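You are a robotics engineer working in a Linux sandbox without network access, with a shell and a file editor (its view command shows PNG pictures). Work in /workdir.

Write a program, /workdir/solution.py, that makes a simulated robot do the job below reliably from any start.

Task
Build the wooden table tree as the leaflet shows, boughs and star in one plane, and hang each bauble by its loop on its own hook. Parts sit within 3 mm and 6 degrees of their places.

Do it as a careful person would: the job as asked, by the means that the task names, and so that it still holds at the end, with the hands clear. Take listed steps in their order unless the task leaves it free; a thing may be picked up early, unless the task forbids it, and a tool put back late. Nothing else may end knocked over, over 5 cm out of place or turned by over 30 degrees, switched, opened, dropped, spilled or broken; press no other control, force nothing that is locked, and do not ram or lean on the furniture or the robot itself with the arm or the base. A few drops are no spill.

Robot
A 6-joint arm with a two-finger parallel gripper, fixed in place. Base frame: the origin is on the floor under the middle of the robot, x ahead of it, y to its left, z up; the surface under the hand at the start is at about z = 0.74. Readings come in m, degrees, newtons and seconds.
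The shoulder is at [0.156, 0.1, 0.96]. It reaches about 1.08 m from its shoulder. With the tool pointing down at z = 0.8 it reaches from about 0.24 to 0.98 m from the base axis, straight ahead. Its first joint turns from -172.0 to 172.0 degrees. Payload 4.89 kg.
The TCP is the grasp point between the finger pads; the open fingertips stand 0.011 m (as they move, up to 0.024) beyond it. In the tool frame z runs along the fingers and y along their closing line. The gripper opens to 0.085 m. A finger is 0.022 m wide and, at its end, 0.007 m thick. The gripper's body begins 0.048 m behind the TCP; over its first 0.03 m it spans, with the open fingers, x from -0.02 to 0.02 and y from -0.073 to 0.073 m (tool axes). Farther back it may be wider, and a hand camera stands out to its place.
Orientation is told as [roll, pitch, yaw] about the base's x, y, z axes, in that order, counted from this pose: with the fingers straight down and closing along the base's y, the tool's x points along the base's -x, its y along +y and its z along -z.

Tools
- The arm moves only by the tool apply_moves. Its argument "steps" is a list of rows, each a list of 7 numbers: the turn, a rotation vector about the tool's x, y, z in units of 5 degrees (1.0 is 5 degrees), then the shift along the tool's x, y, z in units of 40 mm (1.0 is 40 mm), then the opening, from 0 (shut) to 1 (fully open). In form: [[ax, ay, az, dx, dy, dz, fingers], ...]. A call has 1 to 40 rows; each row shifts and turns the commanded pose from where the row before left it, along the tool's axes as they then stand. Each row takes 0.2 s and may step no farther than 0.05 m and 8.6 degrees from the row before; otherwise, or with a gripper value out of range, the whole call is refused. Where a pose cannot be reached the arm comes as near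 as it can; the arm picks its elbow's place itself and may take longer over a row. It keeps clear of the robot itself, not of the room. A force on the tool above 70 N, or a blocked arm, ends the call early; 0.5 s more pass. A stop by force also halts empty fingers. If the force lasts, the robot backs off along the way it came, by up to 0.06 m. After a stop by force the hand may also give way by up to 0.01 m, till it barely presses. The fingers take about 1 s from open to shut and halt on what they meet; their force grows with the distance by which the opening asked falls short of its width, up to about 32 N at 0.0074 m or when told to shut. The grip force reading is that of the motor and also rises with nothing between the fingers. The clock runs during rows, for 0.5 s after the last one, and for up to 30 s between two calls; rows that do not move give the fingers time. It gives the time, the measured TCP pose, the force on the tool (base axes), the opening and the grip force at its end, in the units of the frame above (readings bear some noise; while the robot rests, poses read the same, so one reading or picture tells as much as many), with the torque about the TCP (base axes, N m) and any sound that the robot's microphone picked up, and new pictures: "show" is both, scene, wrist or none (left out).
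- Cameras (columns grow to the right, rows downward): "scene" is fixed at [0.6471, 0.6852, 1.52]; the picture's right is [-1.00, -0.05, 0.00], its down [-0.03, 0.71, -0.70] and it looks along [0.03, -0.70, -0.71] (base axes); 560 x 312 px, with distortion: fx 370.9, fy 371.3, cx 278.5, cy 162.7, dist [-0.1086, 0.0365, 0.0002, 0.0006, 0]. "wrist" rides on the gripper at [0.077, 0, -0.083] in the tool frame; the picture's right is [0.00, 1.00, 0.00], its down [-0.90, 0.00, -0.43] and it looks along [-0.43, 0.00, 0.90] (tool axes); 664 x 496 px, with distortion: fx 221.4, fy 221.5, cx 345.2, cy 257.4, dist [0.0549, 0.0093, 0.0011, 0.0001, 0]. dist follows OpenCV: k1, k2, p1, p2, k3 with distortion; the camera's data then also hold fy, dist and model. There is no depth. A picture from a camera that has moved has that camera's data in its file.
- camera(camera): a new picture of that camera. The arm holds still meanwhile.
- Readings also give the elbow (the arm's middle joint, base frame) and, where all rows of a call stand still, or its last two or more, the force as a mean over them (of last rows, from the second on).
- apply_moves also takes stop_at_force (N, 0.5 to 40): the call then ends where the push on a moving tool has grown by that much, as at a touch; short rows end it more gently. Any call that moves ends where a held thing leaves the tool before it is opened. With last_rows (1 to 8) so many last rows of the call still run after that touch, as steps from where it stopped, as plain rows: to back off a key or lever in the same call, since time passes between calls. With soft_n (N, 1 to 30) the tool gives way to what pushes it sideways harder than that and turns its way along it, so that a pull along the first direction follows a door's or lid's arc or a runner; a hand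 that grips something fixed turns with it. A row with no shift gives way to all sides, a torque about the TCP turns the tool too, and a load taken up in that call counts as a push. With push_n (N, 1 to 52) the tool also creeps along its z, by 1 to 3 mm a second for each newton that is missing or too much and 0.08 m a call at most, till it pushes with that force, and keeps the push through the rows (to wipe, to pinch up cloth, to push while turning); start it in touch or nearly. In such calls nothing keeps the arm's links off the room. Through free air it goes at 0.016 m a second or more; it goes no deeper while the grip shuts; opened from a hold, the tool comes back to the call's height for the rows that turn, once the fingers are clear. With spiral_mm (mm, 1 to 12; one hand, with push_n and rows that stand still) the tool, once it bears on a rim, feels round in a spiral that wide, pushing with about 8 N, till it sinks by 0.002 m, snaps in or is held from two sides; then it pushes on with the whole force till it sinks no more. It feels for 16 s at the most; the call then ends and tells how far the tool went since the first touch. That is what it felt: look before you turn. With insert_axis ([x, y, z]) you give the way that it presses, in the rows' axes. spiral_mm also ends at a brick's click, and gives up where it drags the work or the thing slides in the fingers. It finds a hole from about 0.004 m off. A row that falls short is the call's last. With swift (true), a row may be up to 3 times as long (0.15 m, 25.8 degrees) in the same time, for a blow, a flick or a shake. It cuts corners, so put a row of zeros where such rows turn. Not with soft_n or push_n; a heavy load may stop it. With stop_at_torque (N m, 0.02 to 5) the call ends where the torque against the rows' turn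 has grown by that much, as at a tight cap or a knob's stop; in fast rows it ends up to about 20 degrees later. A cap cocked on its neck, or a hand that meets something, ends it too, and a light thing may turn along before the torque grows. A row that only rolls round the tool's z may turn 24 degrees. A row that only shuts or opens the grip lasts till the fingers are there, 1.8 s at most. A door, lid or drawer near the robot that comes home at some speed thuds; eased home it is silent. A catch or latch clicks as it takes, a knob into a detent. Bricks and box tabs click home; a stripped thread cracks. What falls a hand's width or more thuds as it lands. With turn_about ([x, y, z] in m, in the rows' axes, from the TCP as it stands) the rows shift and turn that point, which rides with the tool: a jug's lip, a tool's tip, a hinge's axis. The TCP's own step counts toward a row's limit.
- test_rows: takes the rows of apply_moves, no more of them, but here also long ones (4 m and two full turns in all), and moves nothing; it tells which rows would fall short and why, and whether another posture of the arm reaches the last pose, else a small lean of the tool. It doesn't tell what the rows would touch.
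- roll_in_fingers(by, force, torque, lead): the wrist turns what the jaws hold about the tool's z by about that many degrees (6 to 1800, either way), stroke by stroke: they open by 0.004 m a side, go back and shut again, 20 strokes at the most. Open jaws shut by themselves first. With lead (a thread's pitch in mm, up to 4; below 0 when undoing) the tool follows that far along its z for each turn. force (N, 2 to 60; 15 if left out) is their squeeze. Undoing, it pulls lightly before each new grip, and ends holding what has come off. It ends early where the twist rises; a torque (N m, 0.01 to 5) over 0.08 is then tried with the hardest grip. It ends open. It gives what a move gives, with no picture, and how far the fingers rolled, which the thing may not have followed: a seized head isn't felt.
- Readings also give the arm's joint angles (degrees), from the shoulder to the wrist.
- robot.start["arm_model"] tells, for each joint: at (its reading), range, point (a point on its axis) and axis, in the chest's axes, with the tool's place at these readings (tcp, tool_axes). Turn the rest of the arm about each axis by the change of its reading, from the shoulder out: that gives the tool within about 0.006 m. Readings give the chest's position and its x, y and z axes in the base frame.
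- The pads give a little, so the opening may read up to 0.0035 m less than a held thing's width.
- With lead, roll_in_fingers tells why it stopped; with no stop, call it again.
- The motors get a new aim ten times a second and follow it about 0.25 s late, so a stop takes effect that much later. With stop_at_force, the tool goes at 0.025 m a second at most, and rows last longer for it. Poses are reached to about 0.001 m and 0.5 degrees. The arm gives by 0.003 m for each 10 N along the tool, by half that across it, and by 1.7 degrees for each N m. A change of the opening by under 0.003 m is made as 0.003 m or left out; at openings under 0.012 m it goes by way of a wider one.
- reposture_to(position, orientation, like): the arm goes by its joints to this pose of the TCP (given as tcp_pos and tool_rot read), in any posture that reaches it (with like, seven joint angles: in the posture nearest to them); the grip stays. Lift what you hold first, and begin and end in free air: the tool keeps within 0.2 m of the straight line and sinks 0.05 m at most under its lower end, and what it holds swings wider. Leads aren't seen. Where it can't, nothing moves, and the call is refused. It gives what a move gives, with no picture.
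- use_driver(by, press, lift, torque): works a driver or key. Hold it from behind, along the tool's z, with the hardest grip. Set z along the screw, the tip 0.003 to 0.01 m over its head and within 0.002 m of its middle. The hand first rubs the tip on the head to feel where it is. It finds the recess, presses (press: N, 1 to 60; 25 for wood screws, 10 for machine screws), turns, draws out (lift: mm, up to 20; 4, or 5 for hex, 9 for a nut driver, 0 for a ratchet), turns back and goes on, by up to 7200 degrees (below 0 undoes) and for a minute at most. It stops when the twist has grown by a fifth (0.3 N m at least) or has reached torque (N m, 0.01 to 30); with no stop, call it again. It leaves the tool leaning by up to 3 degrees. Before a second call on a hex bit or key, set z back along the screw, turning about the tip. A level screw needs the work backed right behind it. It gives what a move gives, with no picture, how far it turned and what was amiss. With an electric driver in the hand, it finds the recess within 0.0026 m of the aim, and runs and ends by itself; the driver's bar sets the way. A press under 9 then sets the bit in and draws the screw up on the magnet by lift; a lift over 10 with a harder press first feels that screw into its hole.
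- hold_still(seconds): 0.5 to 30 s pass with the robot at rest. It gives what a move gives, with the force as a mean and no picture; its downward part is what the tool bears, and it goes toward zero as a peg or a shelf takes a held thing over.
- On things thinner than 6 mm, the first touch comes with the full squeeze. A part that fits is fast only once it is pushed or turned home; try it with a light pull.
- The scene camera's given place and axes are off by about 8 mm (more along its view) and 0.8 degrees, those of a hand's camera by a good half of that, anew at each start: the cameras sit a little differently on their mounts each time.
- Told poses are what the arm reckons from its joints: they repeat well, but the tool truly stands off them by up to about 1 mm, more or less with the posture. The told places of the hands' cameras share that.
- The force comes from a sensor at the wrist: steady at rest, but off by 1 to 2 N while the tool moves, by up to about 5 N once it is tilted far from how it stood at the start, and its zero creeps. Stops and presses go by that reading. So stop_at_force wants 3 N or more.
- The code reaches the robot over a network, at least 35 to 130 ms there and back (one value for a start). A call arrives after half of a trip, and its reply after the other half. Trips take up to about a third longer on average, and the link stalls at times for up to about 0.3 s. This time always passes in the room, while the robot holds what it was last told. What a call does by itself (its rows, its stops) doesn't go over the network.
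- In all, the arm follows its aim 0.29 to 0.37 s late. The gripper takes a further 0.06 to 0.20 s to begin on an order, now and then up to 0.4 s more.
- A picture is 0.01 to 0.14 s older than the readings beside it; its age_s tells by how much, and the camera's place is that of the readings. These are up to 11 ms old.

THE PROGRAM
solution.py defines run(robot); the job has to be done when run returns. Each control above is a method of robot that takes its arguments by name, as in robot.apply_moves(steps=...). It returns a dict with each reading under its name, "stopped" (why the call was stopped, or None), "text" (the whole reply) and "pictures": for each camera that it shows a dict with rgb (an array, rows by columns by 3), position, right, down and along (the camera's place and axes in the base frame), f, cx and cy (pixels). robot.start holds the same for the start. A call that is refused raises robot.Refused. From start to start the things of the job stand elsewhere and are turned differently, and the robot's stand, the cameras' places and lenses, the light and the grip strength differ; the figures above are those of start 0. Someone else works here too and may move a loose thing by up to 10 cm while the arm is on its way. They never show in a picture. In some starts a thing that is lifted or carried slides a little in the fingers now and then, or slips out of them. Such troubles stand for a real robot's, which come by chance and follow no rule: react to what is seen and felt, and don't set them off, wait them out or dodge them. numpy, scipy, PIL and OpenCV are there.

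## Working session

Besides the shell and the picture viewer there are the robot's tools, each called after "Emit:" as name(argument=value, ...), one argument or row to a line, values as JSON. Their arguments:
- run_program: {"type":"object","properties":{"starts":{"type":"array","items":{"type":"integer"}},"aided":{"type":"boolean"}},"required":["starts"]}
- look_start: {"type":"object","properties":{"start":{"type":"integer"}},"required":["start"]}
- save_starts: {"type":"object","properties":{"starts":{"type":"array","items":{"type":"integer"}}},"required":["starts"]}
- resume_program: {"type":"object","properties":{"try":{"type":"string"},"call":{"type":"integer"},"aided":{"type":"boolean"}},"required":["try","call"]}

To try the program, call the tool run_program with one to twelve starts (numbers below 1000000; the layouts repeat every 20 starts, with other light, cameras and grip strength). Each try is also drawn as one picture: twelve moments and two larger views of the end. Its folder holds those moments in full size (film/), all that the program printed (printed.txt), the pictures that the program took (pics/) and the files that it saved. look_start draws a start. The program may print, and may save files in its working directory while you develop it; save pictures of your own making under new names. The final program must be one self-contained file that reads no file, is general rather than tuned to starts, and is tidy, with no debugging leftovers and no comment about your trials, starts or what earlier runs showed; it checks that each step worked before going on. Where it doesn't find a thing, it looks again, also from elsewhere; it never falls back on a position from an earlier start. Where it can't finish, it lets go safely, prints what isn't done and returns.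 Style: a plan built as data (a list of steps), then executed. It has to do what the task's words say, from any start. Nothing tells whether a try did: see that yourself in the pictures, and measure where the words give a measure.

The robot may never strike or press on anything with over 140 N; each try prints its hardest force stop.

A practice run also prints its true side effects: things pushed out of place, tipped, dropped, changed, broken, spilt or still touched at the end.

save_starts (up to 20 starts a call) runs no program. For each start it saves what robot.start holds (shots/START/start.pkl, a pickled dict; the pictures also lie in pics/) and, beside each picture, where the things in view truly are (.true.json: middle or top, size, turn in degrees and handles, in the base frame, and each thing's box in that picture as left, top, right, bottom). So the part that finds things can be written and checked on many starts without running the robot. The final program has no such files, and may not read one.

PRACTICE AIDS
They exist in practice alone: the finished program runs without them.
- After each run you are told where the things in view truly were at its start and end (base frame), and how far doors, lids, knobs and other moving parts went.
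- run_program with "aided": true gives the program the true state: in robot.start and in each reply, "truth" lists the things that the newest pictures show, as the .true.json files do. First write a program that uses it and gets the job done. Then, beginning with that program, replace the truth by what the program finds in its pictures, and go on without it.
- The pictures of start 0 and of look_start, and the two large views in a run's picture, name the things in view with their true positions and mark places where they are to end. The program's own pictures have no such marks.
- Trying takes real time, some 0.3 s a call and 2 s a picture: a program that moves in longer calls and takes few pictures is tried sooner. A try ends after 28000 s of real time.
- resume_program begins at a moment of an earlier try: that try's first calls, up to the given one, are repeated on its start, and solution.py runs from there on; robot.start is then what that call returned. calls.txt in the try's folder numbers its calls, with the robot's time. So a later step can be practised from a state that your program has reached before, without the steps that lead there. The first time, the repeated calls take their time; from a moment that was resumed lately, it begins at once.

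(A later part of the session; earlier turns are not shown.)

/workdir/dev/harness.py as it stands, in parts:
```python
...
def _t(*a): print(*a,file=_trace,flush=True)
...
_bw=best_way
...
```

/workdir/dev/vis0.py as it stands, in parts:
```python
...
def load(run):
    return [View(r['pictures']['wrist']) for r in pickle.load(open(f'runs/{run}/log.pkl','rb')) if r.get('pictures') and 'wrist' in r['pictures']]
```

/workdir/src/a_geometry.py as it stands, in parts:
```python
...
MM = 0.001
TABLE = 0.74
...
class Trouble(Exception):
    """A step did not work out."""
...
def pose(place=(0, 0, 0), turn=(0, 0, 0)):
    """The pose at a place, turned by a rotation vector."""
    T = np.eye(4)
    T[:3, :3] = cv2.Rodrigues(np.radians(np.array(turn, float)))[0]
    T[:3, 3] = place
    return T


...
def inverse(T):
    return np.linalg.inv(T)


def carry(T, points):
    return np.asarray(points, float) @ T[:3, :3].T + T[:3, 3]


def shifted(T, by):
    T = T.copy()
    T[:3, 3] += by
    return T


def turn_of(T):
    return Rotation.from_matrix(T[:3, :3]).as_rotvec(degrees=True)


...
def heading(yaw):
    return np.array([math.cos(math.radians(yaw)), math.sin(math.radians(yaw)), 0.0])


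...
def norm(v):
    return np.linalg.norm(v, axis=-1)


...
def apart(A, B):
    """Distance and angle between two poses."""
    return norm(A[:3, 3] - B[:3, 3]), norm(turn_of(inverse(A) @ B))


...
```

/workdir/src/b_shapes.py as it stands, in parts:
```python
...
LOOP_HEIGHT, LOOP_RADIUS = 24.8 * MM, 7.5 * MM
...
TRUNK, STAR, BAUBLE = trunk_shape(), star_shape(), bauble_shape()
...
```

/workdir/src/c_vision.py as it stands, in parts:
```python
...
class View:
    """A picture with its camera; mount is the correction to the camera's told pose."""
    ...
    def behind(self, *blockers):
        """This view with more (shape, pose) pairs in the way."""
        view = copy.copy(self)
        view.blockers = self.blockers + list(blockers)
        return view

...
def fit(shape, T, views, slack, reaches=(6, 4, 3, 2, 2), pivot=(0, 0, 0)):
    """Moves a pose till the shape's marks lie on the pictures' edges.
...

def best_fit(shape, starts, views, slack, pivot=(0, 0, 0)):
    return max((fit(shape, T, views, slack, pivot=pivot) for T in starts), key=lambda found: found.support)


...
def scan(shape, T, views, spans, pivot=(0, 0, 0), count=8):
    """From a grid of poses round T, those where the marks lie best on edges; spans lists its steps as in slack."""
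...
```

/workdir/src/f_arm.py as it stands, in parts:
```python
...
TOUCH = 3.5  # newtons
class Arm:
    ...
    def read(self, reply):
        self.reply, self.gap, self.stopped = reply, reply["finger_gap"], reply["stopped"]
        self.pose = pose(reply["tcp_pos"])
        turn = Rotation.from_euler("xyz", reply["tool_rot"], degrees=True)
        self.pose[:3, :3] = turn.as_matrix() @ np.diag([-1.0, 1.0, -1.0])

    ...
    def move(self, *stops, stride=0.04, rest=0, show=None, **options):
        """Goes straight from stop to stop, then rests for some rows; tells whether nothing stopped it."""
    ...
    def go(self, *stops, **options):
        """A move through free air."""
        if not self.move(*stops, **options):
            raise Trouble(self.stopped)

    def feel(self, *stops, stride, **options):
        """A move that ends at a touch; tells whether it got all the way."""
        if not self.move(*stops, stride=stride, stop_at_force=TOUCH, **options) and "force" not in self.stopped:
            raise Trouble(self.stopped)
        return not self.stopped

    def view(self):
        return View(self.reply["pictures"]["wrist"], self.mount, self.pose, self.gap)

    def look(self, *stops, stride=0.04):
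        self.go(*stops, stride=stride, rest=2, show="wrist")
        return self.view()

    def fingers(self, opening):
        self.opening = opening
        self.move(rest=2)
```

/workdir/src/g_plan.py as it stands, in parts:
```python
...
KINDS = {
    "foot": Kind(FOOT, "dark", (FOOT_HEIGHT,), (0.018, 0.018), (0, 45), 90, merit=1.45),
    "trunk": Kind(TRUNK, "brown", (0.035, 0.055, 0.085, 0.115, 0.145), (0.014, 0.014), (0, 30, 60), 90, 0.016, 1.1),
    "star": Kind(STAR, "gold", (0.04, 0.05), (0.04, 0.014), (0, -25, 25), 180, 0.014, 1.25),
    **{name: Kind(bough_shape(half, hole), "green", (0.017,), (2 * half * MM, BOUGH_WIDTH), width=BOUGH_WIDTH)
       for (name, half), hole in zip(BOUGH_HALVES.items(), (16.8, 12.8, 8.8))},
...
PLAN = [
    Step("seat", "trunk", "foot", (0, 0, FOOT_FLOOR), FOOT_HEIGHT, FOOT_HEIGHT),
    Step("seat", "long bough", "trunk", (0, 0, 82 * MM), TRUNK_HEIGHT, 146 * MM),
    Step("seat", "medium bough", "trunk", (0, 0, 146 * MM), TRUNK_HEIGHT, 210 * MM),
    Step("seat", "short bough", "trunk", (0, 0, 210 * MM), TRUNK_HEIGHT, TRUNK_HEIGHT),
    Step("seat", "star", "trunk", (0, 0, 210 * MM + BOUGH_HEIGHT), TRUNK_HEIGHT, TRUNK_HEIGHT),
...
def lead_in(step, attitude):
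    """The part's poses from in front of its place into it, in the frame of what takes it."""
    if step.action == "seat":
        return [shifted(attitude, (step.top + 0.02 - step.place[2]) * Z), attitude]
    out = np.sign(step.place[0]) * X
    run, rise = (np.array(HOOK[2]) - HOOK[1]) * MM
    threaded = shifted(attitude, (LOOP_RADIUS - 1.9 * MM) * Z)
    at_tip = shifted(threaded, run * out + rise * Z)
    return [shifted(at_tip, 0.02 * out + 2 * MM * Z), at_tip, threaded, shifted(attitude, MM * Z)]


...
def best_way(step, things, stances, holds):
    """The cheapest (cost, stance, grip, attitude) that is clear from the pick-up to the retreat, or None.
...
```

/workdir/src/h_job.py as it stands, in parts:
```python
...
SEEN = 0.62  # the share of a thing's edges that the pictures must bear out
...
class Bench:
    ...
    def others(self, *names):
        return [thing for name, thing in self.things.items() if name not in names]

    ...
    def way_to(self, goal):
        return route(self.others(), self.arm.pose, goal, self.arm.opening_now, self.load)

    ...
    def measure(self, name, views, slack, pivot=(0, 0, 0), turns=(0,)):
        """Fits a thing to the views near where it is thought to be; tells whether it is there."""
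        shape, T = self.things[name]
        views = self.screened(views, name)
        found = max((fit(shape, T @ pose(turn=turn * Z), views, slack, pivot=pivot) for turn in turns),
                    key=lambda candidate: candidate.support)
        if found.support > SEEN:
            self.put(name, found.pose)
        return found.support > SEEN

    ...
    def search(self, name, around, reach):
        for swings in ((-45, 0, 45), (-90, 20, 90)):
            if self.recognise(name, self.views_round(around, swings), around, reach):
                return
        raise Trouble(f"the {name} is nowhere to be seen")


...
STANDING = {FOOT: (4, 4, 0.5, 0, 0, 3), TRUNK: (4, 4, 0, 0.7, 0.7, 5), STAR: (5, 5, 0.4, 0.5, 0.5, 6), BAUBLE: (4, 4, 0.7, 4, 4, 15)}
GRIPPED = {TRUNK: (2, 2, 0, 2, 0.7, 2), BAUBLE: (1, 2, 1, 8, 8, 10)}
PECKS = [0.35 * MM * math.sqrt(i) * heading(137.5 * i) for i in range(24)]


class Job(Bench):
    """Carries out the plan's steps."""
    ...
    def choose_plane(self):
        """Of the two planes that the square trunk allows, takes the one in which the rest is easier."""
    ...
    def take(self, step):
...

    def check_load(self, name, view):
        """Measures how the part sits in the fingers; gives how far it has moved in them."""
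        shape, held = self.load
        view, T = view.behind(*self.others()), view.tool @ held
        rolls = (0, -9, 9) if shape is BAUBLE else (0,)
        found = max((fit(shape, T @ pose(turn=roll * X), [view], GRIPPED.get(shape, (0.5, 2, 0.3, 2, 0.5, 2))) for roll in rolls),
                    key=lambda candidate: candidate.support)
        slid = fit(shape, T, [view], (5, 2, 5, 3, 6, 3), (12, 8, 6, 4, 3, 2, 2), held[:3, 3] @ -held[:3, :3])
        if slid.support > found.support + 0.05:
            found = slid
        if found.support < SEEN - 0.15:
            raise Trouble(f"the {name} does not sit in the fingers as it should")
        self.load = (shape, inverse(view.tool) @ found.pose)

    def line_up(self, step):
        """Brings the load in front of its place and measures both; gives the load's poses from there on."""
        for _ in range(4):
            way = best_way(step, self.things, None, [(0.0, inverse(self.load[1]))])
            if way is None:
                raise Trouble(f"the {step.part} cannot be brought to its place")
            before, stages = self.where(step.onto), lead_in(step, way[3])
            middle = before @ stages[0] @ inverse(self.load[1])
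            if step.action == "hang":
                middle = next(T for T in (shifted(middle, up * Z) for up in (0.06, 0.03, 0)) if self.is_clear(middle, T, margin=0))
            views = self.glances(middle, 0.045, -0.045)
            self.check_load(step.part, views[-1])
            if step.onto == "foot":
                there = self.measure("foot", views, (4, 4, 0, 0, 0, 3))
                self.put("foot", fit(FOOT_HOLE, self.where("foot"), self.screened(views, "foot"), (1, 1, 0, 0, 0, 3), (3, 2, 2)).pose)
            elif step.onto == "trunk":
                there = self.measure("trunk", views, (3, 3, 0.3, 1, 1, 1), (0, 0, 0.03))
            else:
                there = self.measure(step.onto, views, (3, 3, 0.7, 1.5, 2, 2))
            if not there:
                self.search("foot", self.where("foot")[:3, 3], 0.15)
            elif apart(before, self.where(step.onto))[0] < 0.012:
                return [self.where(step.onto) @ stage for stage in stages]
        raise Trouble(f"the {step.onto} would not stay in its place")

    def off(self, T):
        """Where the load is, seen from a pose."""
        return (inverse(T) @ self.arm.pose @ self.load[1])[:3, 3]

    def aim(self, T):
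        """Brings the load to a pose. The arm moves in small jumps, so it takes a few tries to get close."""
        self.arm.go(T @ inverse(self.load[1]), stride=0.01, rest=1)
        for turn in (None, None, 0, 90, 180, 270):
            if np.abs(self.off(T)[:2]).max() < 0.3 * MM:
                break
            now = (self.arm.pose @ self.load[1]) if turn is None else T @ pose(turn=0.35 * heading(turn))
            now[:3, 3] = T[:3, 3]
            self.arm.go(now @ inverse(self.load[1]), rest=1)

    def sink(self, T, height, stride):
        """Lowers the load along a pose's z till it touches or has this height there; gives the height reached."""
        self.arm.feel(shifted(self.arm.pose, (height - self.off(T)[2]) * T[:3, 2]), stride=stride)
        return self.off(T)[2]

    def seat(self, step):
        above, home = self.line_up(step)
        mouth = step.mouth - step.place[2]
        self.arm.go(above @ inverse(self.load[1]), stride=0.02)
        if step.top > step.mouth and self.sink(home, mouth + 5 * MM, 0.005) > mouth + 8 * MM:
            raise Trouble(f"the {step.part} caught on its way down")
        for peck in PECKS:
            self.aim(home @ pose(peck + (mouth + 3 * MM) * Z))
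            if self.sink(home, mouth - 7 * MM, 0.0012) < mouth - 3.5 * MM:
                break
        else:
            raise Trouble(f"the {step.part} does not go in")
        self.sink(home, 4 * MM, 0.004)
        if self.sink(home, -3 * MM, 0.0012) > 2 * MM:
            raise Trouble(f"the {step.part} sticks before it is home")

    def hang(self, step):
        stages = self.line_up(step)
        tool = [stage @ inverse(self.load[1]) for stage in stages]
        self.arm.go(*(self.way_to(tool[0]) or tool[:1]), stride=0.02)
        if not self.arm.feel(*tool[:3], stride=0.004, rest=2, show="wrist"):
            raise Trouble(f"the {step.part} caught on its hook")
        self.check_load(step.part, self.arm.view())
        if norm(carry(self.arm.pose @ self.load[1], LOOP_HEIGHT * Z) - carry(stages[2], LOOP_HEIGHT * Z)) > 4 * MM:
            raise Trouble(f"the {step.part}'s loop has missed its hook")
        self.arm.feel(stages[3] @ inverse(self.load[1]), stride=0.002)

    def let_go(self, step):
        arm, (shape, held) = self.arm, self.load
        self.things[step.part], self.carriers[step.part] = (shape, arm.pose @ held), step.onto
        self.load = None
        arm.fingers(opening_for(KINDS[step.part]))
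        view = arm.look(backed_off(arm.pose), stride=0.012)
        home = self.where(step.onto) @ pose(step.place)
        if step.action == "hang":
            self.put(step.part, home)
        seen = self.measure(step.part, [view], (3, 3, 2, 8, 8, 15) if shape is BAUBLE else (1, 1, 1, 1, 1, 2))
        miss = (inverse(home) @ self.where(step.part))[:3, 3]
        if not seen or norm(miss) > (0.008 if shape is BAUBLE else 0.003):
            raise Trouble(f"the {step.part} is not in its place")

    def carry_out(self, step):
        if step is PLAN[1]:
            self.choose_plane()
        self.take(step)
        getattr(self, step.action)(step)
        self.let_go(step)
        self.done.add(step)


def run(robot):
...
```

```bash
cd /workdir && cat dev/harness.py dev/tools.py dev/show.py dev/tr.sh dev/db.sh dev/xb.sh; ls runs dev
```

```text
import pickle as _pickle, time as _time, traceback as _tb
np.set_printoptions(precision=2,suppress=True,linewidth=200)
_trace=open('trace.txt','w')
def _t(*a): print(*a,file=_trace,flush=True)
def _sp(T): return f"{np.round(T[:3,3]*1000,2)} yaw {yaw_of(T):.2f} up {np.round(np.degrees(T[:2,2]),2)}"
class _Spy:
    def __init__(s,robot): s._r=robot; s.log=[dict(robot.start,call='start',n=0)]; s.start=robot.start; s.Refused=robot.Refused; s.n=0; s.seen={}; s.fits=[]
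    def __getattr__(s,name):
        f=getattr(s._r,name)
        def call(**kw):
            r=f(**kw); s.n+=1
            s.log.append(dict(r,call=name,n=s.n,args={k:v for k,v in kw.items()}))
            opts={k:v for k,v in kw.items() if k!='steps'}
            if name=='apply_moves': _t(f"    #{s.n} t={r['time']} {len(kw['steps'])}r {opts or ''} {np.round(np.array(r['tcp_pos'])*1000,1)} F{r['contact_force']} gap {r['finger_gap']} {r['stopped'] or ''} {r.get('sound','')}")
            return r
        return call
_names={id(v):k for k,v in globals().items() if isinstance(v,Shape)}; _names.update({id(k.shape):n for n,k in KINDS.items() if 'bough' in n})
_fit=fit; _depth=[0]
def fit(shape,T,views,slack,*a,**k):
    f=_fit(shape,T,views,slack,*a,**k)
    if not _depth[0]:
        D=inverse(T)@f.pose; _t(f"  fit{len(SPY.fits)} {_names.get(id(shape))} v{len(views)} sup {f.support:.2f} moved {D[:3,3]*1000} {turn_of(D)} doubt {f.doubt} -> {_sp(f.pose)}")
        SPY.fits.append(dict(shape=_names.get(id(shape)),T=T,slack=slack,a=a,k=k,pose=f.pose,support=f.support,views=[(v.n,v.camera,[(_names.get(id(s)),P) for s,P in v.blockers[1:]]) for v in views]))
    return f
_vi=View.__init__
def _vinit(self,*a,**k): _vi(self,*a,**k); self.n=SPY.n
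View.__init__=_vinit
def _quiet(f):
    def g(*a,**k):
        _depth[0]+=1; t=_time.time()
        try: r=f(*a,**k)
        finally: _depth[0]-=1
        _t(f"  {f.__name__} {_names.get(id(getattr(a[0],'shape',None)),'')} {'None' if r is None else _sp(r) if isinstance(r,np.ndarray) else ''} {_time.time()-t:.1f}s"); return r
    return g
find,find_board,find_leaflet=_quiet(find),_quiet(find_board),_quiet(find_leaflet)
_bw=best_way
def best_way(step,things,stances,holds):
    t=_time.time(); r=_bw(step,things,stances,holds)
    _t(f"  way {step.part} {'None' if r is None else f'cost {r[0]:.2f} n{len(r[1])} lean {180-tilt_of(r[2]):.0f} grip {r[2][:3,3]*1000} att {turn_of(r[3])}'} {_time.time()-t:.1f}s"); return r
def _traced(cls,name):
    f=getattr(cls,name)
    def g(self,*a,**k):
        _t(f"== {name} {getattr(a[0],'part',a[0] if isinstance(a[0],str) else '') if a else ''} after #{SPY.n}")
        try: return f(self,*a,**k)
        except Trouble as e: _t(f"!! {name}: {e}"); raise
    setattr(cls,name,g)
for _n in ('survey','take','seat','hang','let_go','search','recover','inspect','finish','put_back'):
    if hasattr(Job,_n): _traced(Job,_n)
_run=run
def run(robot):
    spy=_Spy(robot); globals()['SPY']=spy; t=_time.time()
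    try: _run(spy)
    except Exception: _t(_tb.format_exc()); raise
    finally:
        _pickle.dump(spy.log,open('log.pkl','wb')); _pickle.dump(spy.fits,open('fits.pkl','wb')); _t(f'real {_time.time()-t:.0f}s cpu {_time.process_time():.0f}s')
import sys,pickle,glob,os,json
sys.path.insert(0,'/workdir/dev')
for f in sorted(glob.glob('/workdir/src/*.py')): exec(compile(open(f).read(),f,'exec'),globals())
np.set_printoptions(precision=2,suppress=True,linewidth=180)
def tool_of(r):
    T=pose(r['tcp_pos']); T[:3,:3]=Rotation.from_euler('xyz',r['tool_rot'],degrees=True).as_matrix()@np.diag([-1.,1,-1]); return T
def loadviews(run,mount):
    return [View(r['pictures']['wrist'],mount,tool_of(r),r['finger_gap']) for r in pickle.load(open(f'/workdir/runs/{run}/log.pkl','rb')) if isinstance(r,dict) and r.get('pictures') and 'wrist' in r['pictures']]
def draw(view,items,sc=3,crop=True,pad=25,size=None,hand=False):
    im=np.ascontiguousarray(view.image.astype(np.uint8)[...,::-1]); im=(255*(im/255.)**0.8).astype(np.uint8)
    im=cv2.resize(im,None,fx=sc,fy=sc,interpolation=cv2.INTER_CUBIC); allp=[]
    for shape,T in items:
        idx,px,n,w=marks_in_sight(view,shape.seen_from(carry(inverse(T),view.eye)),T); allp.append(px)
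        for p in px: cv2.circle(im,tuple(np.round(((p+.5)*sc-.5)*16).astype(int)),16,(255,0,255),-1,cv2.LINE_AA,4)
    if hand:
        s,T=view.blockers[0]
        for c in s.corners:
            P=carry(T,c); P=np.concatenate([a+(b-a)*np.linspace(0,1,12)[:,None] for a in P for b in P]); P=P[(P-view.eye)@view.camera[:3,2]>0.01]
            cv2.polylines(im,[cv2.convexHull((view.project(P)*sc).astype(np.int32))],True,(0,255,255),1)
    if crop and allp and len(np.concatenate(allp)):
        p=np.concatenate(allp); c=(p.min(0)+p.max(0))/2; h=(p.max(0)-p.min(0)).max()/2+pad
        im=cv2.getRectSubPix(im,(int(2*h*sc),int(2*h*sc)),tuple(float(x) for x in c*sc))
    if size: im=cv2.resize(im,(size,int(size*im.shape[0]/im.shape[1])),interpolation=cv2.INTER_AREA)
    return im
def sheet(ims,cols,out='/workdir/v/a.png'):
    H=max(i.shape[0] for i in ims);W=max(i.shape[1] for i in ims)
    ims=[cv2.copyMakeBorder(i,0,H-i.shape[0],0,W-i.shape[1],0) for i in ims]
    while len(ims)%cols: ims.append(ims[0]*0)
    cv2.imwrite(out,np.vstack([np.hstack(ims[i:i+cols]) for i in range(0,len(ims),cols)]))
def sp(T): return f"{np.round(T[:3,3]*1000,2)} yaw {yaw_of(T):.2f} up {np.round(np.degrees(T[:2,2]),2)}"
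def survey_run(n): return [os.path.basename(p) for p in glob.glob(f'/workdir/runs/00[789]_start{n}')][0]
def survey(n,mount=None): return loadviews(survey_run(n),mount)
def truths(n):
    out={}
    for r in pickle.load(open(f'/workdir/runs/{survey_run(n)}/log.pkl','rb')):
        for t in r.get('truth',[]): out[t['name'],tuple(t['centre'])]=t
    return list(out.values())
def true_of(ts,name): return [t for t in ts if name in t['name']]
SHAPES={k:v for k,v in list(globals().items()) if isinstance(v,Shape)}; SHAPES.update({n:k.shape for n,k in KINDS.items() if 'bough' in n})
_logs={}
def runlog(run):
    if run not in _logs: _logs[run]=(pickle.load(open(f'/workdir/runs/{run}/log.pkl','rb')),pickle.load(open(f'/workdir/runs/{run}/fits.pkl','rb')))
    return _logs[run]
def fitviews(run,i):
    L,F=runlog(run); f=F[i]; V=[]
    for n,cam,bl in f['views']:
        r=L[n]; v=View(r['pictures']['wrist'],None,tool_of(r),r['finger_gap']); v.camera=cam; v.n=n; V.append(v.behind(*[(SHAPES[s],P) for s,P in bl if s]))
    return f,V
exec(open('/workdir/dev/tools.py').read())
# show.py size cols run:fit[:view] ...   (size<0: whole picture)
size,cols=int(sys.argv[1]),int(sys.argv[2]); ims=[]; run=None
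for a in sys.argv[3:]:
    p=a.split(':')
    if '_' in p[0]: run=p.pop(0)
    f,V=fitviews(run,int(p[0]))
    for v in (V if len(p)<2 else [V[int(p[1])]]):
        im=np.ascontiguousarray(draw(v,[(SHAPES[f['shape']],f['pose'])],sc=4 if size>0 else 2,crop=size>0,size=abs(size))[::-1,::-1]); cv2.putText(im,f"{p[0]} #{v.n} {f['support']:.2f}",(3,14),0,0.5,(255,255,0),1); ims.append(im)
sheet(ims,cols)
#!/bin/bash
# tr.sh run from_pattern [lines]
awk -v p="$2" '$0~p{f=1} f' /workdir/runs/$1/trace.txt | sed "s/stopped in row \([0-9]*\): the force on the tool changed.*/STOP\1/; s/{.stop_at_force.: [0-9.]*/sf/; s/.show.: .wrist./pic/; s/doubt \[[^]]*\]//; s/[{},]//g; s/  */ /g" | cut -c1-170 | head -${3:-60}
#!/bin/bash
cd /workdir; cat src/*.py dev/harness.py > solution.py
#!/bin/bash
cd /workdir; cat src/*.py dev/$1 > solution.py
dev:
base.py
cal0.py
db.sh
e1.py
e2.py
eye0.npy
harness.py
lay.py
meas0.py
meas1.py
mont.py
mounts.pkl
show.py
t1.py
t10.py
t11.py
t12.py
t13.py
t14.py
t15.py
t16.py
t17.py
t18.py
t19.py
t2.py
t20.py
t21.py
t22.py
t23.py
t3.py
t4.py
t5.py
t6.py
t7.py
t8.py
t9.py
tools.py
tr.sh
v1_solution.py
vis0.py
x1.py
x2.py
x3.py
x4.py
x5.py
x_common.py
xb.sh

runs:
002_start0
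003_start0
004_start0
005_start0
006_start0
007_start0
007_start1
007_start3
007_start4
008_start10
008_start11
008_start2
008_start5
008_start6
008_start7
008_start8
008_start9
009_start12
009_start13
009_start14
009_start15
009_start16
009_start17
009_start18
009_start19
010_start0
011_start1
011_start2
011_start4
011_start5
012_start2
013_start2
014_start1
```

```bash
cd /workdir && cat dev/t23.py dev/t16.py; cat dev/x5.py; for r in 011_start1 011_start2 011_start4 011_start5; do echo == $r; tail -n 5 runs/$r/printed.txt; done
```

```text
exec(open('dev/tools.py').read())
import time,re
rng=np.random.default_rng(int(sys.argv[1]))
SP=(np.arange(-4,4.1,1.33),[0],np.arange(-20,4.1,1.0),[0],np.arange(-18,18.1,1.2),[0])
for run in sys.argv[2:]:
    L,F=runlog(run)
    for i,f in enumerate(F):
        if len(f['views'])==1 and f['slack'][1]==2 and f['slack'][0]<=2 and f['shape']!='BAUBLE':
            f,V=fitviews(run,i); sh=SHAPES[f['shape']]; T0=f['pose']; pv=carry(inverse(T0),V[0].tool[:3,3]+0.008*V[0].tool[:3,2]); out=f"{run[4:]} {i} {f['shape'][:6]} {fit(sh,f['T'],V,f['slack']).support:.2f}"
            for k in range(4):
                T=T0 if k==0 else T0@inverse(pose(pv)@pose((rng.uniform(-2,2)*MM,0,-rng.uniform(3,13)*MM),(0,rng.uniform(-10,10),0))@pose(-pv))
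                if f['support']<.6 and k: break
                t=time.time(); pv2=carry(inverse(T),V[0].tool[:3,3]+0.008*V[0].tool[:3,2]); S=scan(sh,T,V,SP,pv2,16); t1=time.time()-t
                fs=[fit(sh,P,V,(1.5,2,3,2,3,2),(4,3,2,2),pv2) for P in S]; b=int(np.argmax([g.support for g in fs])); D=inverse(T0)@fs[b].pose
                wrong=[g.support for g in fs if apart(g.pose,fs[b].pose)[0]>.002]
                out+=f" | r{b} {fs[b].support:.2f}/{max(wrong or [0]):.2f} {D[0,3]*1000:.1f} {D[2,3]*1000:.1f} {turn_of(D)[1]:.1f}"
            print(out.replace('0.','.'),f'{time.time()-t:.1f}s')
exec(open('dev/tools.py').read())
import time
def world(n):
    ts=truths(n); g=lambda name,z,i=0:upright((*true_of(ts,name)[i]['centre'][:2],z),true_of(ts,name)[i]['yaw'])
    W={'table':(TABLETOP,pose((0,0,TABLE))),'leaflet':(LEAFLET,g('leaflet',TABLE)@pose((0,-.0997,0))),'foot':(FOOT,g('foot',TABLE)),'board':(BOARD,g('board',TABLE)),'holder':(HOLDER,g('stepped',TABLE)),'trunk':(TRUNK,g('stepped',.745)),'star':(STAR,g('star',.766))}
    for b in BOUGH_HALVES: W[b]=(KINDS[b].shape,g(b.split()[0],TABLE))
    for c in BAUBLE_BOUGHS:
        for i in (0,1): W[f'{c} bauble {i+1}']=(BAUBLE,g('looped '+c,.776,i))
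    return W
def lean(G): return round(180-tilt_of(G))
if __name__=='__main__':
  for n in range(int(sys.argv[1]),20,2):
    for plane in (0,90):
        W=world(n); out=f'{n:2d} {plane:2d} {wrap(yaw_of(W["foot"][1])+plane-yaw_of(W["leaflet"][1]),180):4.0f} '; t0=time.time()
        for s in PLAN:
            k=KINDS[s.part]; w=best_way(s,W,[W[s.part][1]@upright((0,0,0),y) for y in range(0,360,k.period)],grips(k))
            out+=(' --      ' if w is None else f'{w[0]:4.1f}({lean(w[2])}){len(w[1])}')
            W[s.part]=(k.shape,W[s.onto][1]@upright(s.place,plane if s.part=='trunk' else 0))
        print(out,round(time.time()-t0,1))
def run(robot):
    a=Arm(robot); a.opening=0.0; G=a.pose.copy(); e=unit(G[:3,2]*(1,1,0))
    trunk=abs(a.gap-0.016)<0.003
    E=upright(G[:3,3]-0.115*Z if trunk else G[:3,3]+0.028*e-0.029*Z,math.degrees(math.atan2(e[1],e[0]))); grip=inverse(E)@G
    off=lambda:(inverse(E)@a.pose@inverse(grip))
    for dx,dy,yaw in ((0.7,0,0),(-.3,1,0),(-.3,-1,0),(-2,0,0),(1.7,0,0),(-.3,2,0),(-.3,-2,0),(-.3,0,1.5),(-.3,0,-1.5),(1.2,1.5,1),(-1.8,-1.5,-1),(0,0,0)):
        P=E@pose((dx*MM,dy*MM,0),yaw*Z); a.move(P@grip,rest=1); a.move(P@grip,rest=1); s=off()[:3,3]*1000
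        ok=a.move(shifted(a.pose,-0.012*Z),stride=0.0012,stop_at_force=5); out=f'{dx} {dy} yaw {yaw}: from {s[0]:.1f} {s[1]:.1f} z {off()[2,3]*1000:.1f}'
        if not ok:
            N=a.pose@inverse(grip)
            a.move(*[N@pose((x*MM,y*MM,-2*MM),t*Z)@grip for x,y,t in ((1,0,3),(0,1,-3),(-1,0,3),(0,-1,-3),(0,0,0))])
            out+=f' wiggled z {off()[2,3]*1000:.1f} F {a.reply["contact_force"]}'
            ok=a.move(shifted(a.pose,(-0.012-off()[2,3])*Z),stride=0.0012,stop_at_force=5); out+=f' then {np.round(off()[:3,3]*1000,1)}'
        print(out,ok)
        a.move(shifted(a.pose,(G[2,3]-a.pose[2,3])*Z),stride=0.005)
== 011_start1
Stopped: the short bough sticks before it is home
Not done: short bough, star, red bauble 1, red bauble 2, silver bauble 1, silver bauble 2, blue bauble 1, blue bauble 2
== 011_start2
Stopped: the trunk does not go in
Not done: trunk, long bough, medium bough, short bough, star, red bauble 1, red bauble 2, silver bauble 1, silver bauble 2, blue bauble 1, blue bauble 2
== 011_start4
Stopped: the medium bough sticks before it is home
Not done: medium bough, short bough, star, red bauble 1, red bauble 2, silver bauble 1, silver bauble 2, blue bauble 1, blue bauble 2
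== 011_start5
Stopped: the short bough does not go in
Not done: short bough, star, red bauble 1, red bauble 2, silver bauble 1, silver bauble 2, blue bauble 1, blue bauble 2
```

```bash
cd /workdir && dev/tr.sh 011_start1 "== take trunk" 130
```

```text
== take trunk after #13
 way trunk cost 0.00 n2 lean 48 grip [ 0. 0. 115.] att [0. 0. 0.] 0.0s
 #14 t=58.5 28r pic [868.7 94.4 900.9] F[2.1 1.7 -0.9] gap 0.0365 
 #15 t=60.0 4r pic [848.2 52.8 900. ] F[2.4 2.4 -0.8] gap 0.0365 
 fit0 TRUNK v2 sup 0.95 moved [0.28 0.69 0. ] [0.2 0.23 1.31] -> [888.12 33.34 745. ] yaw -26.12 up [ 0.12 -0.29]
 fit1 TRUNK v2 sup 0.95 moved [0.4 0.66 0. ] [ 0.25 0.21 -18.27] -> [888.04 33.46 745. ] yaw -25.70 up [ 0.13 -0.3 ]
 fit2 TRUNK v2 sup 0.95 moved [0.12 0.72 0. ] [ 0.16 0.25 20.91] -> [888.16 33.26 745. ] yaw -26.52 up [ 0.1 -0.28]
 fit3 TRUNK v2 sup 0.44 moved [ 4.24 -6.72 0. ] [ 0.01 0.25 13.04] -> [893.15 27.22 745. ] yaw 25.61 up [0.24 0.07]
 fit4 TRUNK v2 sup 0.44 moved [7.09 2.86 0. ] [-0.23 0.04 4.19] -> [892.91 27.4 745. ] yaw -63.24 up [0.22 0.06]
 #16 t=64.1 16r sf pic [888.6 33.6 860. ] F[2.1 1.7 -0.9] gap 0.0365 
 fit5 TRUNK v1 sup 0.87 moved [-1.05 -0.07 0. ] [-0.16 0.04 0.61] -> [887.19 33.66 745. ] yaw -25.91 up [ 0.2 -0.15]
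 fit6 TRUNK v3 sup 0.92 moved [-0.54 0.15 0. ] [0.01 0.08 0.53] -> [887.74 33.63 745. ] yaw -25.99 up [ 0.17 -0.31]
 #17 t=65.6 2r [888.5 33.6 859.9] F[1.7 1.5 -0.7] gap 0.016 
 #18 t=67.5 6r [888.7 33.6 910.3] F[2.8 1.8 -1.6] gap 0.016 
== seat trunk after #18
 way trunk cost 0.00 n1 lean 48 grip [ 0.21 0.77 115. ] att [0. 0. 0.] 0.0s
 #19 t=73.5 25r pic [489.3 62.1 911.1] F[0.6 -0.7 -0.1] gap 0.016 
 #20 t=75.2 5r pic [564. 12.3 910.9] F[0.4 -0.7 -0.7] gap 0.016 
 fit7 TRUNK v1 sup 0.88 moved [0.85 0.89 0. ] [-0.04 -0.53 -0.16] -> [564.7 13.34 795.91] yaw 55.85 up [-0.55 -0.64]
 fit8 TRUNK v1 sup 0.95 moved [ 1.49 0.98 -0.75] [-0.02 0.02 0.1 ] -> [564.99 13.93 795.16] yaw 56.12 up [-0.23 -0.2 ]
 fit9 FOOT v2 sup 0.86 moved [-0.25 0.69 0. ] [ 0. 0. -0.66] -> [526.42 37.42 740. ] yaw 55.25 up [0. 0.]
 fit10 FOOT_HOLE v2 sup 1.00 moved [-0.03 -0.03 0. ] [ 0. 0. -0.02] -> [526.43 37.38 740. ] yaw 55.22 up [0. 0.]
 #21 t=76.6 3r [525.3 36. 912. ] F[1.0 -0.6 -0.8] gap 0.016 
 #22 t=77.8 3r [525.8 35.9 895.1] F[0.2 -0.3 -0.3] gap 0.016 
 #23 t=80.3 9r sf [526. 36.2 883.9] F[-0.1 -0.7 0.1] gap 0.016 
 #24 t=82.0 5r sf [525.9 36.3 866. ] F[-0.2 -0.5 0.6] gap 0.016 
 #25 t=83.7 7r sf [525.9 36.4 862.5] F[-0.1 -0.6 1.2] gap 0.016 STOP6
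== let_go trunk after #25
 #26 t=85.1 2r [525.9 36.4 862.5] F[0.0 -0.9 0.0] gap 0.0365 
 #27 t=87.2 7r pic [499.8 0. 902.4] F[0.2 -0.3 0.0] gap 0.0365 
 fit11 TRUNK v1 sup 0.97 moved [-0.53 -0.45 -0.14] [-0.16 -0.74 0.34] -> [526.19 36.89 746.62] yaw 55.58 up [-0.39 -0.5 ]
 way long bough cost 0.24 n1 lean 30 grip [-28.28 0. 29.28] att [0. 0. 0.] 0.0s
 way medium bough cost 0.12 n2 lean 30 grip [-20.28 0. 29.28] att [0. 0. 0.] 0.0s
 way short bough cost 0.08 n1 lean 30 grip [-12.28 0. 29.28] att [0. 0. 0.] 0.0s
 way star cost 0.00 n2 lean 25 grip [ 0. 0. 56.] att [0. 0. 0.] 0.0s
 way red bauble 1 None 0.0s
 way red bauble 2 cost 0.13 n1 lean 30 grip [-4.89 0. 18.03] att [0. 0. 0.] 0.0s
 way silver bauble 1 cost 0.13 n1 lean 30 grip [-4.89 0. 18.03] att [ 0. 0. 180.] 0.0s
 way silver bauble 2 cost 0.13 n1 lean 30 grip [-4.89 0. 18.03] att [0. 0. 0.] 0.0s
 way blue bauble 1 cost 0.13 n1 lean 30 grip [-4.89 0. 18.03] att [ 0. 0. 180.] 0.0s
 way blue bauble 2 cost 0.13 n2 lean 30 grip [-4.89 0. 18.03] att [0. 0. 0.] 0.0s
 way long bough cost 0.24 n1 lean 30 grip [-28.28 0. 29.28] att [0. 0. 0.] 0.0s
 way medium bough cost 0.12 n2 lean 30 grip [-20.28 0. 29.28] att [0. 0. 0.] 0.0s
 way short bough cost 0.08 n1 lean 30 grip [-12.28 0. 29.28] att [0. 0. 0.] 0.0s
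 way star cost 0.00 n2 lean 25 grip [ 0. 0. 56.] att [0. 0. 0.] 0.0s
 way red bauble 1 cost 0.53 n1 lean 20 grip [-1.93 0. 18.08] att [ 0. 0. 180.] 0.0s
 way red bauble 2 cost 0.20 n1 lean 25 grip [-3.39 0. 18.16] att [0. 0. 0.] 0.0s
 way silver bauble 1 cost 0.13 n1 lean 30 grip [-4.89 0. 18.03] att [ 0. 0. 180.] 0.0s
 way silver bauble 2 cost 0.20 n2 lean 25 grip [-3.39 0. 18.16] att [0. 0. 0.] 0.0s
 way blue bauble 1 cost 0.13 n2 lean 30 grip [-4.89 0. 18.03] att [ 0. 0. 180.] 0.0s
 way blue bauble 2 cost 0.13 n2 lean 30 grip [-4.89 0. 18.03] att [0. 0. 0.] 0.0s
== take long bough after #27
 way long bough cost 0.24 n1 lean 30 grip [-28.28 0. 29.28] att [0. 0. 0.] 0.0s
 #28 t=95.7 34r pic [908.7 324.8 819.5] F[1.4 1.1 -0.6] gap 0.0445 
 #29 t=97.0 3r pic [879.7 314.8 818.8] F[1.4 1.7 0.0] gap 0.0445 
 fit12 long bough v2 sup 0.75 moved [ 0.34 -0.46 -0.25] [ 0. 0. -0.1] -> [889.41 287.4 739.75] yaw -68.66 up [0. 0.]
 #30 t=100.8 15r sf pic [879. 313.8 770.2] F[1.3 1.6 -0.3] gap 0.0445 
 fit13 long bough v1 sup 0.91 moved [-0.03 -0.35 -0.03] [ 0. 0. -0.01] -> [889.08 287.3 739.71] yaw -68.67 up [0. 0.]
 fit14 long bough v3 sup 0.78 moved [ 0.07 -0.11 -0.16] [0. 0. 0.1] -> [889.34 287.29 739.59] yaw -68.56 up [0. 0.]
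 #31 t=102.6 2r [879. 313.9 770.3] F[1.3 1.7 0.0] gap 0.024 
 #32 t=104.5 6r [878.9 313.8 819.2] F[1.6 1.4 -0.8] gap 0.024 
== seat long bough after #32
 way long bough cost 0.00 n1 lean 30 grip [-28.45 0.07 30.61] att [0. 0. 0.] 0.0s
 #33 t=113.3 40r pic [ 574.1 54.8 1065. ] F[-1.6 -1.5 0.3] gap 0.024 
 #34 t=114.6 3r pic [ 573. 54.2 1063.9] F[-1.1 -1.5 0.5] gap 0.024 
 fit15 long bough v1 sup 0.87 moved [-0.05 -0.55 0.03] [ 0.41 0.38 -0.49] -> [ 550.17 70.94 1033.23] yaw 145.45 up [-0.73 -0.05]
 fit16 long bough v1 sup 0.86 moved [-0.09 -0.63 0.02] [ 0.26 0.42 -0.52] -> [ 550.24 70.98 1033.22] yaw 145.42 up [-0.86 -0.15]
 fit17 TRUNK v2 sup 0.93 moved [-1.1 -0.82 -0.01] [ 0.57 -0.18 -0.09] -> [527.56 36.94 746.62] yaw 145.49 up [ 0.08 -0.13]
 #35 t=116.1 3r [ 551.1 20.5 1062.4] F[-1.2 -0.6 0.3] gap 0.024 
 #36 t=122.1 27r sf [550.4 21. 928.1] F[-1.7 -0.7 1.1] gap 0.024 
 #37 t=123.2 2r [550.6 19.7 926. ] F[-1.6 -1.1 0.8] gap 0.024 
 #38 t=124.2 2r [551.5 20.6 925.8] F[-1.3 -0.9 1.0] gap 0.024 
 #39 t=125.3 2r [551. 19.2 926.2] F[-1.2 -1.2 0.7] gap 0.024 
 #40 t=126.4 2r [550.8 20.2 926.4] F[-1.1 -1.1 0.7] gap 0.024 
 #41 t=127.4 2r [550.8 20.2 926.1] F[-1.5 -1.1 0.5] gap 0.024 
 #42 t=129.4 9r sf [550.2 20.2 920.8] F[-1.5 -0.9 0.5] gap 0.024 STOP7
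 #43 t=130.5 2r [552. 19.7 926.2] F[-0.8 -0.9 -0.2] gap 0.024 
 #44 t=131.5 2r [551. 19. 926.] F[-0.9 -0.8 0.4] gap 0.024 
 #45 t=133.2 9r sf [550.5 19.3 922.3] F[-1.4 -1.5 2.0] gap 0.024 STOP6
 #46 t=134.3 2r [551.6 20.2 925.8] F[-1.3 -1.3 0.7] gap 0.024 
 #47 t=136.2 9r sf [551.9 20.1 921.8] F[-1.6 -0.9 1.8] gap 0.024 STOP7
 #48 t=137.2 2r [550.7 19.4 926. ] F[-1.6 -1.1 0.6] gap 0.024 
 #49 t=138.3 2r [550.6 19.5 926. ] F[-1.2 -0.9 0.4] gap 0.024 
 #50 t=140.7 9r sf [549.8 19.7 916.1] F[-1.4 -1.5 1.0] gap 0.024 
 #51 t=144.2 14r sf [549.4 20.3 861.9] F[-2.1 -1.3 1.0] gap 0.024 
 #52 t=145.9 5r sf [549.4 20.3 858.2] F[-1.6 -1.1 1.5] gap 0.024 STOP5
== let_go long bough after #52
 #53 t=147.3 2r [549.4 20.3 858.2] F[-1.6 -1.1 1.3] gap 0.0445 
 #54 t=149.4 7r pic [574.4 1.9 909.8] F[-1.0 -1.2 0.6] gap 0.0445 
 fit18 long bough v1 sup 0.86 moved [ 0.09 -0.2 0.65] [ 0.16 0.35 -0.14] -> [526.28 37.34 828.47] yaw 145.26 up [-0.29 0.15]
== take medium bough after #54
 way medium bough cost 0.12 n2 lean 30 grip [-20.28 0. 29.28] att [0. 0. 0.] 0.0s
 #55 t=158.2 38r pic [828.4 255.6 819. ] F[1.7 1.2 -0.7] gap 0.0445 
 #56 t=159.7 4r pic [795.3 224.5 819.3] F[1.8 1.7 -0.7] gap 0.0445 
 fit19 medium bough v2 sup 0.18 moved [-1.31 -0.33 -0.04] [ 0. 0. -0.76] -> [807.6 210.28 739.96] yaw -48.40 up [0. 0.]
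== search medium bough after #56
 #57 t=162.3 9r pic [ 744.5 246.3 1015. ] F[1.5 1.0 -1.0] gap 0.0445 
 #58 t=164.8 8r pic [ 739. 189.8 1015.1] F[0.8 0.4 -0.3] gap 0.0445 
 #59 t=167.1 8r pic [ 772.7 145.8 1014.9] F[0.3 -1.2 -0.1] gap 0.0445 
 find medium bough [807.33 275.36 740. ] yaw 133.85 up [0. 0.] 1.0s
 way medium bough cost 0.12 n2 lean 30 grip [-20.28 0. 29.28] att [0. 0. 0.] 0.0s
 #60 t=173.4 23r pic [826.4 320.5 818.5] F[1.5 1.1 -0.6] gap 0.0445 
 #61 t=174.9 4r pic [793.4 290.1 819.3] F[1.7 1.7 -0.5] gap 0.0445 
 fit20 medium bough v2 sup 0.84 moved [ 0.1 -0.39 -0.3 ] [ 0. 0. -0.04] -> [807.12 275.01 739.7 ] yaw -46.19 up [0. 0.]
 #62 t=178.7 15r sf pic [793.1 290.1 768.8] F[1.6 1.3 0.1] gap 0.0445 
 fit21 medium bough v1 sup 0.95 moved [ 0.02 -0.12 0.32] [ 0. 0. -0.04] -> [807.05 274.92 740.03] yaw -46.23 up [0. 0.]
 fit22 medium bough v3 sup 0.87 moved [0.06 0.01 0.07] [0. 0. 0.02] -> [807.17 274.97 739.77] yaw -46.18 up [0. 0.]
 #63 t=180.5 2r [793.4 290.1 769. ] F[1.6 1.3 -0.3] gap 0.024 
 #64 t=182.4 6r [793.3 290.2 818.8] F[1.6 0.8 -0.7] gap 0.024 
== seat medium bough after #64
 way medium bough cost 0.00 n1 lean 30 grip [-20.66 0.33 29.03] att [0. 0. 0.] 0.0s
 #65 t=190.5 36r pic [ 527.5 -2.3 1062.4] F[-0.9 -0.4 1.1] gap 0.024 
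 #66 t=192.0 4r pic [ 570.2 61.5 1062.1] F[-1.6 -1.2 0.8] gap 0.024 
 fit23 medium bough v1 sup 0.89 moved [ 0.16 -0.68 -0.12] [-0.19 0.32 -0.38] -> [ 553.6 74.1 1032.95] yaw 145.30 up [-0.42 -0.04]
 fit24 medium bough v1 sup 0.90 moved [ 0.18 -0.72 -0.17] [-0.3 0.34 -0.4 ] -> [ 553.6 74.16 1032.9 ] yaw 145.27 up [-0.5 -0.13]
 fit25 TRUNK v2 sup 0.90 moved [ 1.35 -0.09 -0.35] [-0.05 0.03 -0.32] -> [526.5 37.78 746.27] yaw 145.17 up [ 0.03 -0.15]
 #67 t=193.5 3r [ 543.3 23.9 1061.5] F[-1.2 -0.9 0.9] gap 0.024 
 #68 t=197.1 15r sf [543.1 24. 989.9] F[-1.4 -1.0 0.9] gap 0.024 
 #69 t=198.2 2r [543.9 24.5 988.1] F[-1.2 -1.0 0.9] gap 0.024 
 #70 t=199.2 2r [543.9 24.5 988.1] F[-1.1 -0.9 1.1] gap 0.024 
 #71 t=200.3 2r [542.7 25. 988.9] F[-1.0 -0.6 1.0] gap 0.024 
 #72 t=201.4 2r [543. 24. 988.4] F[-1.5 -1.1 1.0] gap 0.024 
 #73 t=202.4 2r [543.7 25.5 987.5] F[-1.3 -1.2 0.9] gap 0.024 
 #74 t=203.5 2r [543.2 24.1 988.2] F[-1.8 -0.9 0.9] gap 0.024 
 #75 t=204.6 2r [543.2 24.1 988.3] F[-1.5 -0.7 0.9] gap 0.024 
 #76 t=207.0 9r sf [544. 24.5 978.3] F[-1.4 -0.6 1.1] gap 0.024 
 #77 t=210.5 14r sf [543.5 24.4 925.4] F[-1.7 -0.5 1.0] gap 0.024 
 #78 t=212.3 7r sf [543.9 24.5 920.6] F[-1.6 -0.8 1.6] gap 0.024 STOP6
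== let_go medium bough after #78
 #79 t=213.9 2r [543.9 24.5 920.6] F[-1.7 -1.0 1.2] gap 0.0445 
```

```bash
cd /workdir && python - <<'EOF'
import re
p='src/h_job.py'; s=open(p).read()
a=s.index("    def check_load(self, name, view):"); b=s.index("    def line_up(self, step):")
s=s[:a]+'''    def check_load(self, name, view):
        """Measures how the part sits in the fingers; tells whether it has slid in them."""
        shape, held = self.load
        views, T = [view.behind(*self.others())], view.tool @ held
        pads = carry(inverse(held), 8 * MM * Z)
        rolls = (0, -9, 9) if shape is BAUBLE else (0,)
        snug = best_fit(shape, [T @ pose(turn=roll * X) for roll in rolls], views, GRIPPED.get(shape, (0.5, 2, 0.4, 2, 0.5, 2)))
        found = snug
        if snug.support < 0.9:
            pivot = (0, 0, 0) if shape is BAUBLE else pads
            starts = scan(shape, T, views, BALL_SLIDES if shape is BAUBLE else SLIDES, pivot, 16)
            slid = best_fit(shape, starts, views, (1.5, 2, 3, 2, 3, 2), (4, 3, 2, 2), pivot)
            found = slid if slid.support > snug.support + 0.08 else snug
        if found.support < SEEN - 0.1:
            raise Trouble(f"the {name} does not sit in the fingers as it should")
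        self.load = (shape, inverse(view.tool) @ found.pose)
        return found is not snug

'''+s[b:]
a=s.index("    def aim(self, T):"); b=s.index("    def let_go(self, step):")
s=s[:a]+'''    def aim(self, T):
        """Brings the load to a pose; the arm moves in small jumps, so it may take a second go."""
        for _ in range(2):
            self.arm.go(T @ inverse(self.load[1]), stride=0.01, rest=1)
            if np.abs(self.off(T)[:2]).max() < 0.5 * MM:
                break

    def sink(self, T, height, stride, force=TOUCH):
        """Lowers the load along a pose's z till it touches or has this height there; gives the height reached."""
        self.arm.feel(shifted(self.arm.pose, (height - self.off(T)[2]) * T[:3, 2]), stride=stride, force=force)
        return self.off(T)[2]

    def wiggle(self):
        """Presses lightly and works the load about, which frees it where it has jammed."""
        now, grip = self.arm.pose @ self.load[1], inverse(self.load[1])
        self.arm.go(*[now @ pose((x * MM, y * MM, -2 * MM), turn * Z) @ grip for x, y, turn in WIGGLE], flowing=True)

    def enter(self, home, mouth):
        """Feels for the close fit that begins at this height over the load's home; tells whether it is in."""
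        if self.sink(home, mouth - 8 * MM, 0.0012, PUSH) > mouth - 5 * MM:
            self.wiggle()
            self.sink(home, mouth - 8 * MM, 0.0012, PUSH)
        return self.off(home)[2] < mouth - 5 * MM

    def thread(self, step):
        """Brings the load over its place and works it in; gives its home."""
        above, home = self.line_up(step)
        mouth = step.mouth - step.place[2]
        self.arm.go(above @ inverse(self.load[1]), stride=0.02)
        for i, peck in enumerate(PECKS):
            if i == 0 and self.sink(home, mouth + 8 * MM, 0.005) > mouth + 11 * MM:
                break
            if i % 4 == 0:
                self.check_load(step.part, self.arm.look(shifted(self.arm.pose, (mouth + 8 * MM - self.off(home)[2]) * Z)))
            self.aim(home @ pose(peck + (mouth + 3 * MM) * Z))
            if self.enter(home, mouth):
                return home
        self.sink(home, self.off(home)[2] + apart(above, self.arm.pose @ self.load[1])[0], 0.005, 3 * PUSH)
        raise Trouble(f"the {step.part} does not go in")

    def seat(self, step):
        home = self.thread(step)
        for _ in range(6):
            if self.off(home)[2] < 6 * MM or self.sink(home, 4 * MM, 0.004, PUSH) < 6 * MM:
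                self.sink(home, -4 * MM, 0.0012, 1.5 * PUSH)
            if self.off(home)[2] < 2 * MM:
                self.check_load(step.part, self.arm.look(self.arm.pose))
                if self.off(home)[2] < 1.8 * MM:
                    return
            self.wiggle()
        raise Trouble(f"the {step.part} sticks before it is home")

    def hang(self, step):
        stages = self.line_up(step)
        tool = [stage @ inverse(self.load[1]) for stage in stages]
        self.arm.go(*(self.way_to(tool[0]) or tool[:1]), stride=0.02)
        if self.arm.feel(*tool[:3], stride=0.004, rest=2, show="wrist"):
            self.check_load(step.part, self.arm.view())
            if norm(carry(self.arm.pose @ self.load[1], LOOP_HEIGHT * Z) - carry(stages[2], LOOP_HEIGHT * Z)) < 4 * MM:
                self.arm.feel(stages[3] @ inverse(self.load[1]), stride=0.002)
                return
        self.arm.move(*[T for T in tool[1::-1] if apart(T, tool[2])[0] > apart(self.arm.pose, tool[2])[0]], stride=0.004)
        raise Trouble(f"the {step.part}'s loop has missed its hook")

'''+s[b:]
a=s.index("    def carry_out(self, step):"); b=s.index("def run(robot):")
s=s[:a]+'''    def recover(self, step):
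        """Sorts out where the part is after something has gone wrong."""
        arm = self.arm
        arm.move(rest=2)
        if self.load and arm.gap < KINDS[step.part].width / 2:
            place, self.load = (arm.pose @ self.load[1])[:3, 3], None
            arm.fingers(0.05)
            self.search(step.part, np.r_[place[:2], TABLE], 0.3)

    def carry_out(self, step):
        if step is PLAN[1]:
            self.choose_plane()
        for _ in range(4):
            try:
                if not self.load:
                    self.take(step)
                getattr(self, step.action)(step)
                self.let_go(step)
                self.done.add(step)
                return
            except Trouble as trouble:
                print(f"Trying again: {trouble}")
                self.recover(step)
        raise Trouble(f"the {step.part} could not be put in its place")


'''+s[b:]
s=s.replace('''GRIPPED = {TRUNK: (2, 2, 0, 2, 0.7, 2), BAUBLE: (1, 2, 1, 8, 8, 10)}
PECKS = [0.35 * MM * math.sqrt(i) * heading(137.5 * i) for i in range(24)]
''','''GRIPPED = {TRUNK: (2, 2, 0.7, 2, 0.7, 2), BAUBLE: (1, 2, 1, 8, 8, 10)}
SLIDES = (np.arange(-4, 4.1, 4 / 3), [0], np.arange(-20, 4.1), [0], np.arange(-18, 18.1, 1.2), [0])
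BALL_SLIDES = (np.arange(-4, 4.1, 4 / 3), [0], np.arange(-12, 3.1), np.arange(-12, 13, 4), np.arange(-30, 31, 3), [0])
PECKS = [0.9 * MM * math.sqrt(i) * heading(137.5 * i) for i in range(12)]
WIGGLE = ((1, 0, 3), (0, 1, -3), (-1, 0, 3), (0, -1, -3), (0, 0, 0))  # mm along x and y, degrees about z
PUSH = 5.0  # newtons
''')
s=s.replace('''        found = max((fit(shape, T @ pose(turn=turn * Z), views, slack, pivot=pivot) for turn in turns),
                    key=lambda candidate: candidate.support)
''','''        found = best_fit(shape, [T @ pose(turn=turn * Z) for turn in turns], views, slack, pivot=pivot)
''')
s=s.replace(", flowing=True)",")")
open(p,'w').write(s)
p='src/c_vision.py'; s=open(p).read()
s=s.replace('''def best_fit(shape, starts, views, slack, pivot=(0, 0, 0)):
    return max((fit(shape, T, views, slack, pivot=pivot) for T in starts), key=lambda found: found.support)''','''def best_fit(shape, starts, *arguments, **options):
    return max((fit(shape, T, *arguments, **options) for T in starts), key=lambda found: found.support)''')
open(p,'w').write(s)
p='src/f_arm.py'; s=open(p).read()
s=s.replace('''    def feel(self, *stops, stride, **options):''','''    def feel(self, *stops, stride, force=TOUCH, **options):''').replace("stop_at_force=TOUCH,","stop_at_force=force,")
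open(p,'w').write(s)
p='src/g_plan.py'; s=open(p).read()
s=s.replace("(step.top + 0.02 - step.place[2])","(step.top + 0.03 - step.place[2])")
open(p,'w').write(s)
p='dev/harness.py'; s=open(p).read()
s=s.replace('''_vi=View.__init__''','''_bf=best_fit
def best_fit(shape,starts,views,slack,*a,**k):
    starts=list(starts); _depth[0]+=1
    try: fs=[fit(shape,T,views,slack,*a,**k) for T in starts]
    finally: _depth[0]-=1
    return fit(shape,starts[int(np.argmax([f.support for f in fs]))],views,slack,*a,**k)
_vi=View.__init__''')
s=s.replace('''def best_way(step,things,stances,holds):
    t=_time.time(); r=_bw(step,things,stances,holds)
''','''def best_way(step,things,stances,holds):
    t=_time.time(); r=_bw(step,things,stances,holds)
    if _depth[0]: return r
''')
s=s.replace('''_run=run''','''_cp=Job.choose_plane
def _cpq(self):
    _depth[0]+=1
    try: _cp(self)
    finally: _depth[0]-=1
Job.choose_plane=_cpq
_cl=Job.check_load
def _clq(self,name,view):
    h=self.load[1]; r=_cl(self,name,view); D=inverse(h)@self.load[1]; _t(f"  load {'SLID' if r else ''} {D[:3,3]*1000} {turn_of(D)}"); return r
Job.check_load=_clq
_run=run''')
open(p,'w').write(s)
EOF
cat dev/t17.py | head -40; cat dev/t15.py | head -30
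```

```text
exec(open('dev/tools.py').read())
MP=pickle.load(open('dev/mounts.pkl','rb'))
n=int(sys.argv[1]); V=survey(n,MP[n][0])
sheet([cv2.resize(v.image.astype(np.uint8)[::-1,::-1,::-1],None,fx=.7,fy=.7,interpolation=cv2.INTER_AREA) for v in V[:9]],3)
for t in truths(n): print(t)
exec(open('dev/tools.py').read())
MP=pickle.load(open('dev/mounts.pkl','rb'))
ims=[]
def rimshape(r,z):
    s=Shape().square(20.5, 36.3, spacing=1.5); rim=circle(r,90); return s.marks(np.c_[rim,np.full(90,z)],np.c_[-rim[:,1],rim[:,0],np.zeros(90)])
res={}
for n in (0,1,4,10):
    ts=truths(n); V=survey(n,MP[n][0])[1:]; F=true_of(ts,'foot')[0]; T=fit(FOOT_HOLE,upright((*F['centre'][:2],TABLE),F['yaw']),V,(3,3,0,0,0,3)).pose
    ims.append(draw(V[1],[(FOOT,T)],sc=3,size=400))
    for r in (82,83,84,85,86):
        for z in (32,34,36): res.setdefault((r,z),[]).append(fit(rimshape(r,z),T,V,(1,1,0,0,0,1),reaches=(2,)).support)
print({k:round(float(np.mean(v)),2) for k,v in res.items()})
ts=truths(2); V=survey(2,MP[2][0])[1:5]; S=true_of(ts,'star')[0]; T=upright((*S['centre'][:2],.766),S['yaw'])
for v in V: ims.append(draw(v,[(STAR,T)],sc=6,size=400))
sheet(ims,4)
```

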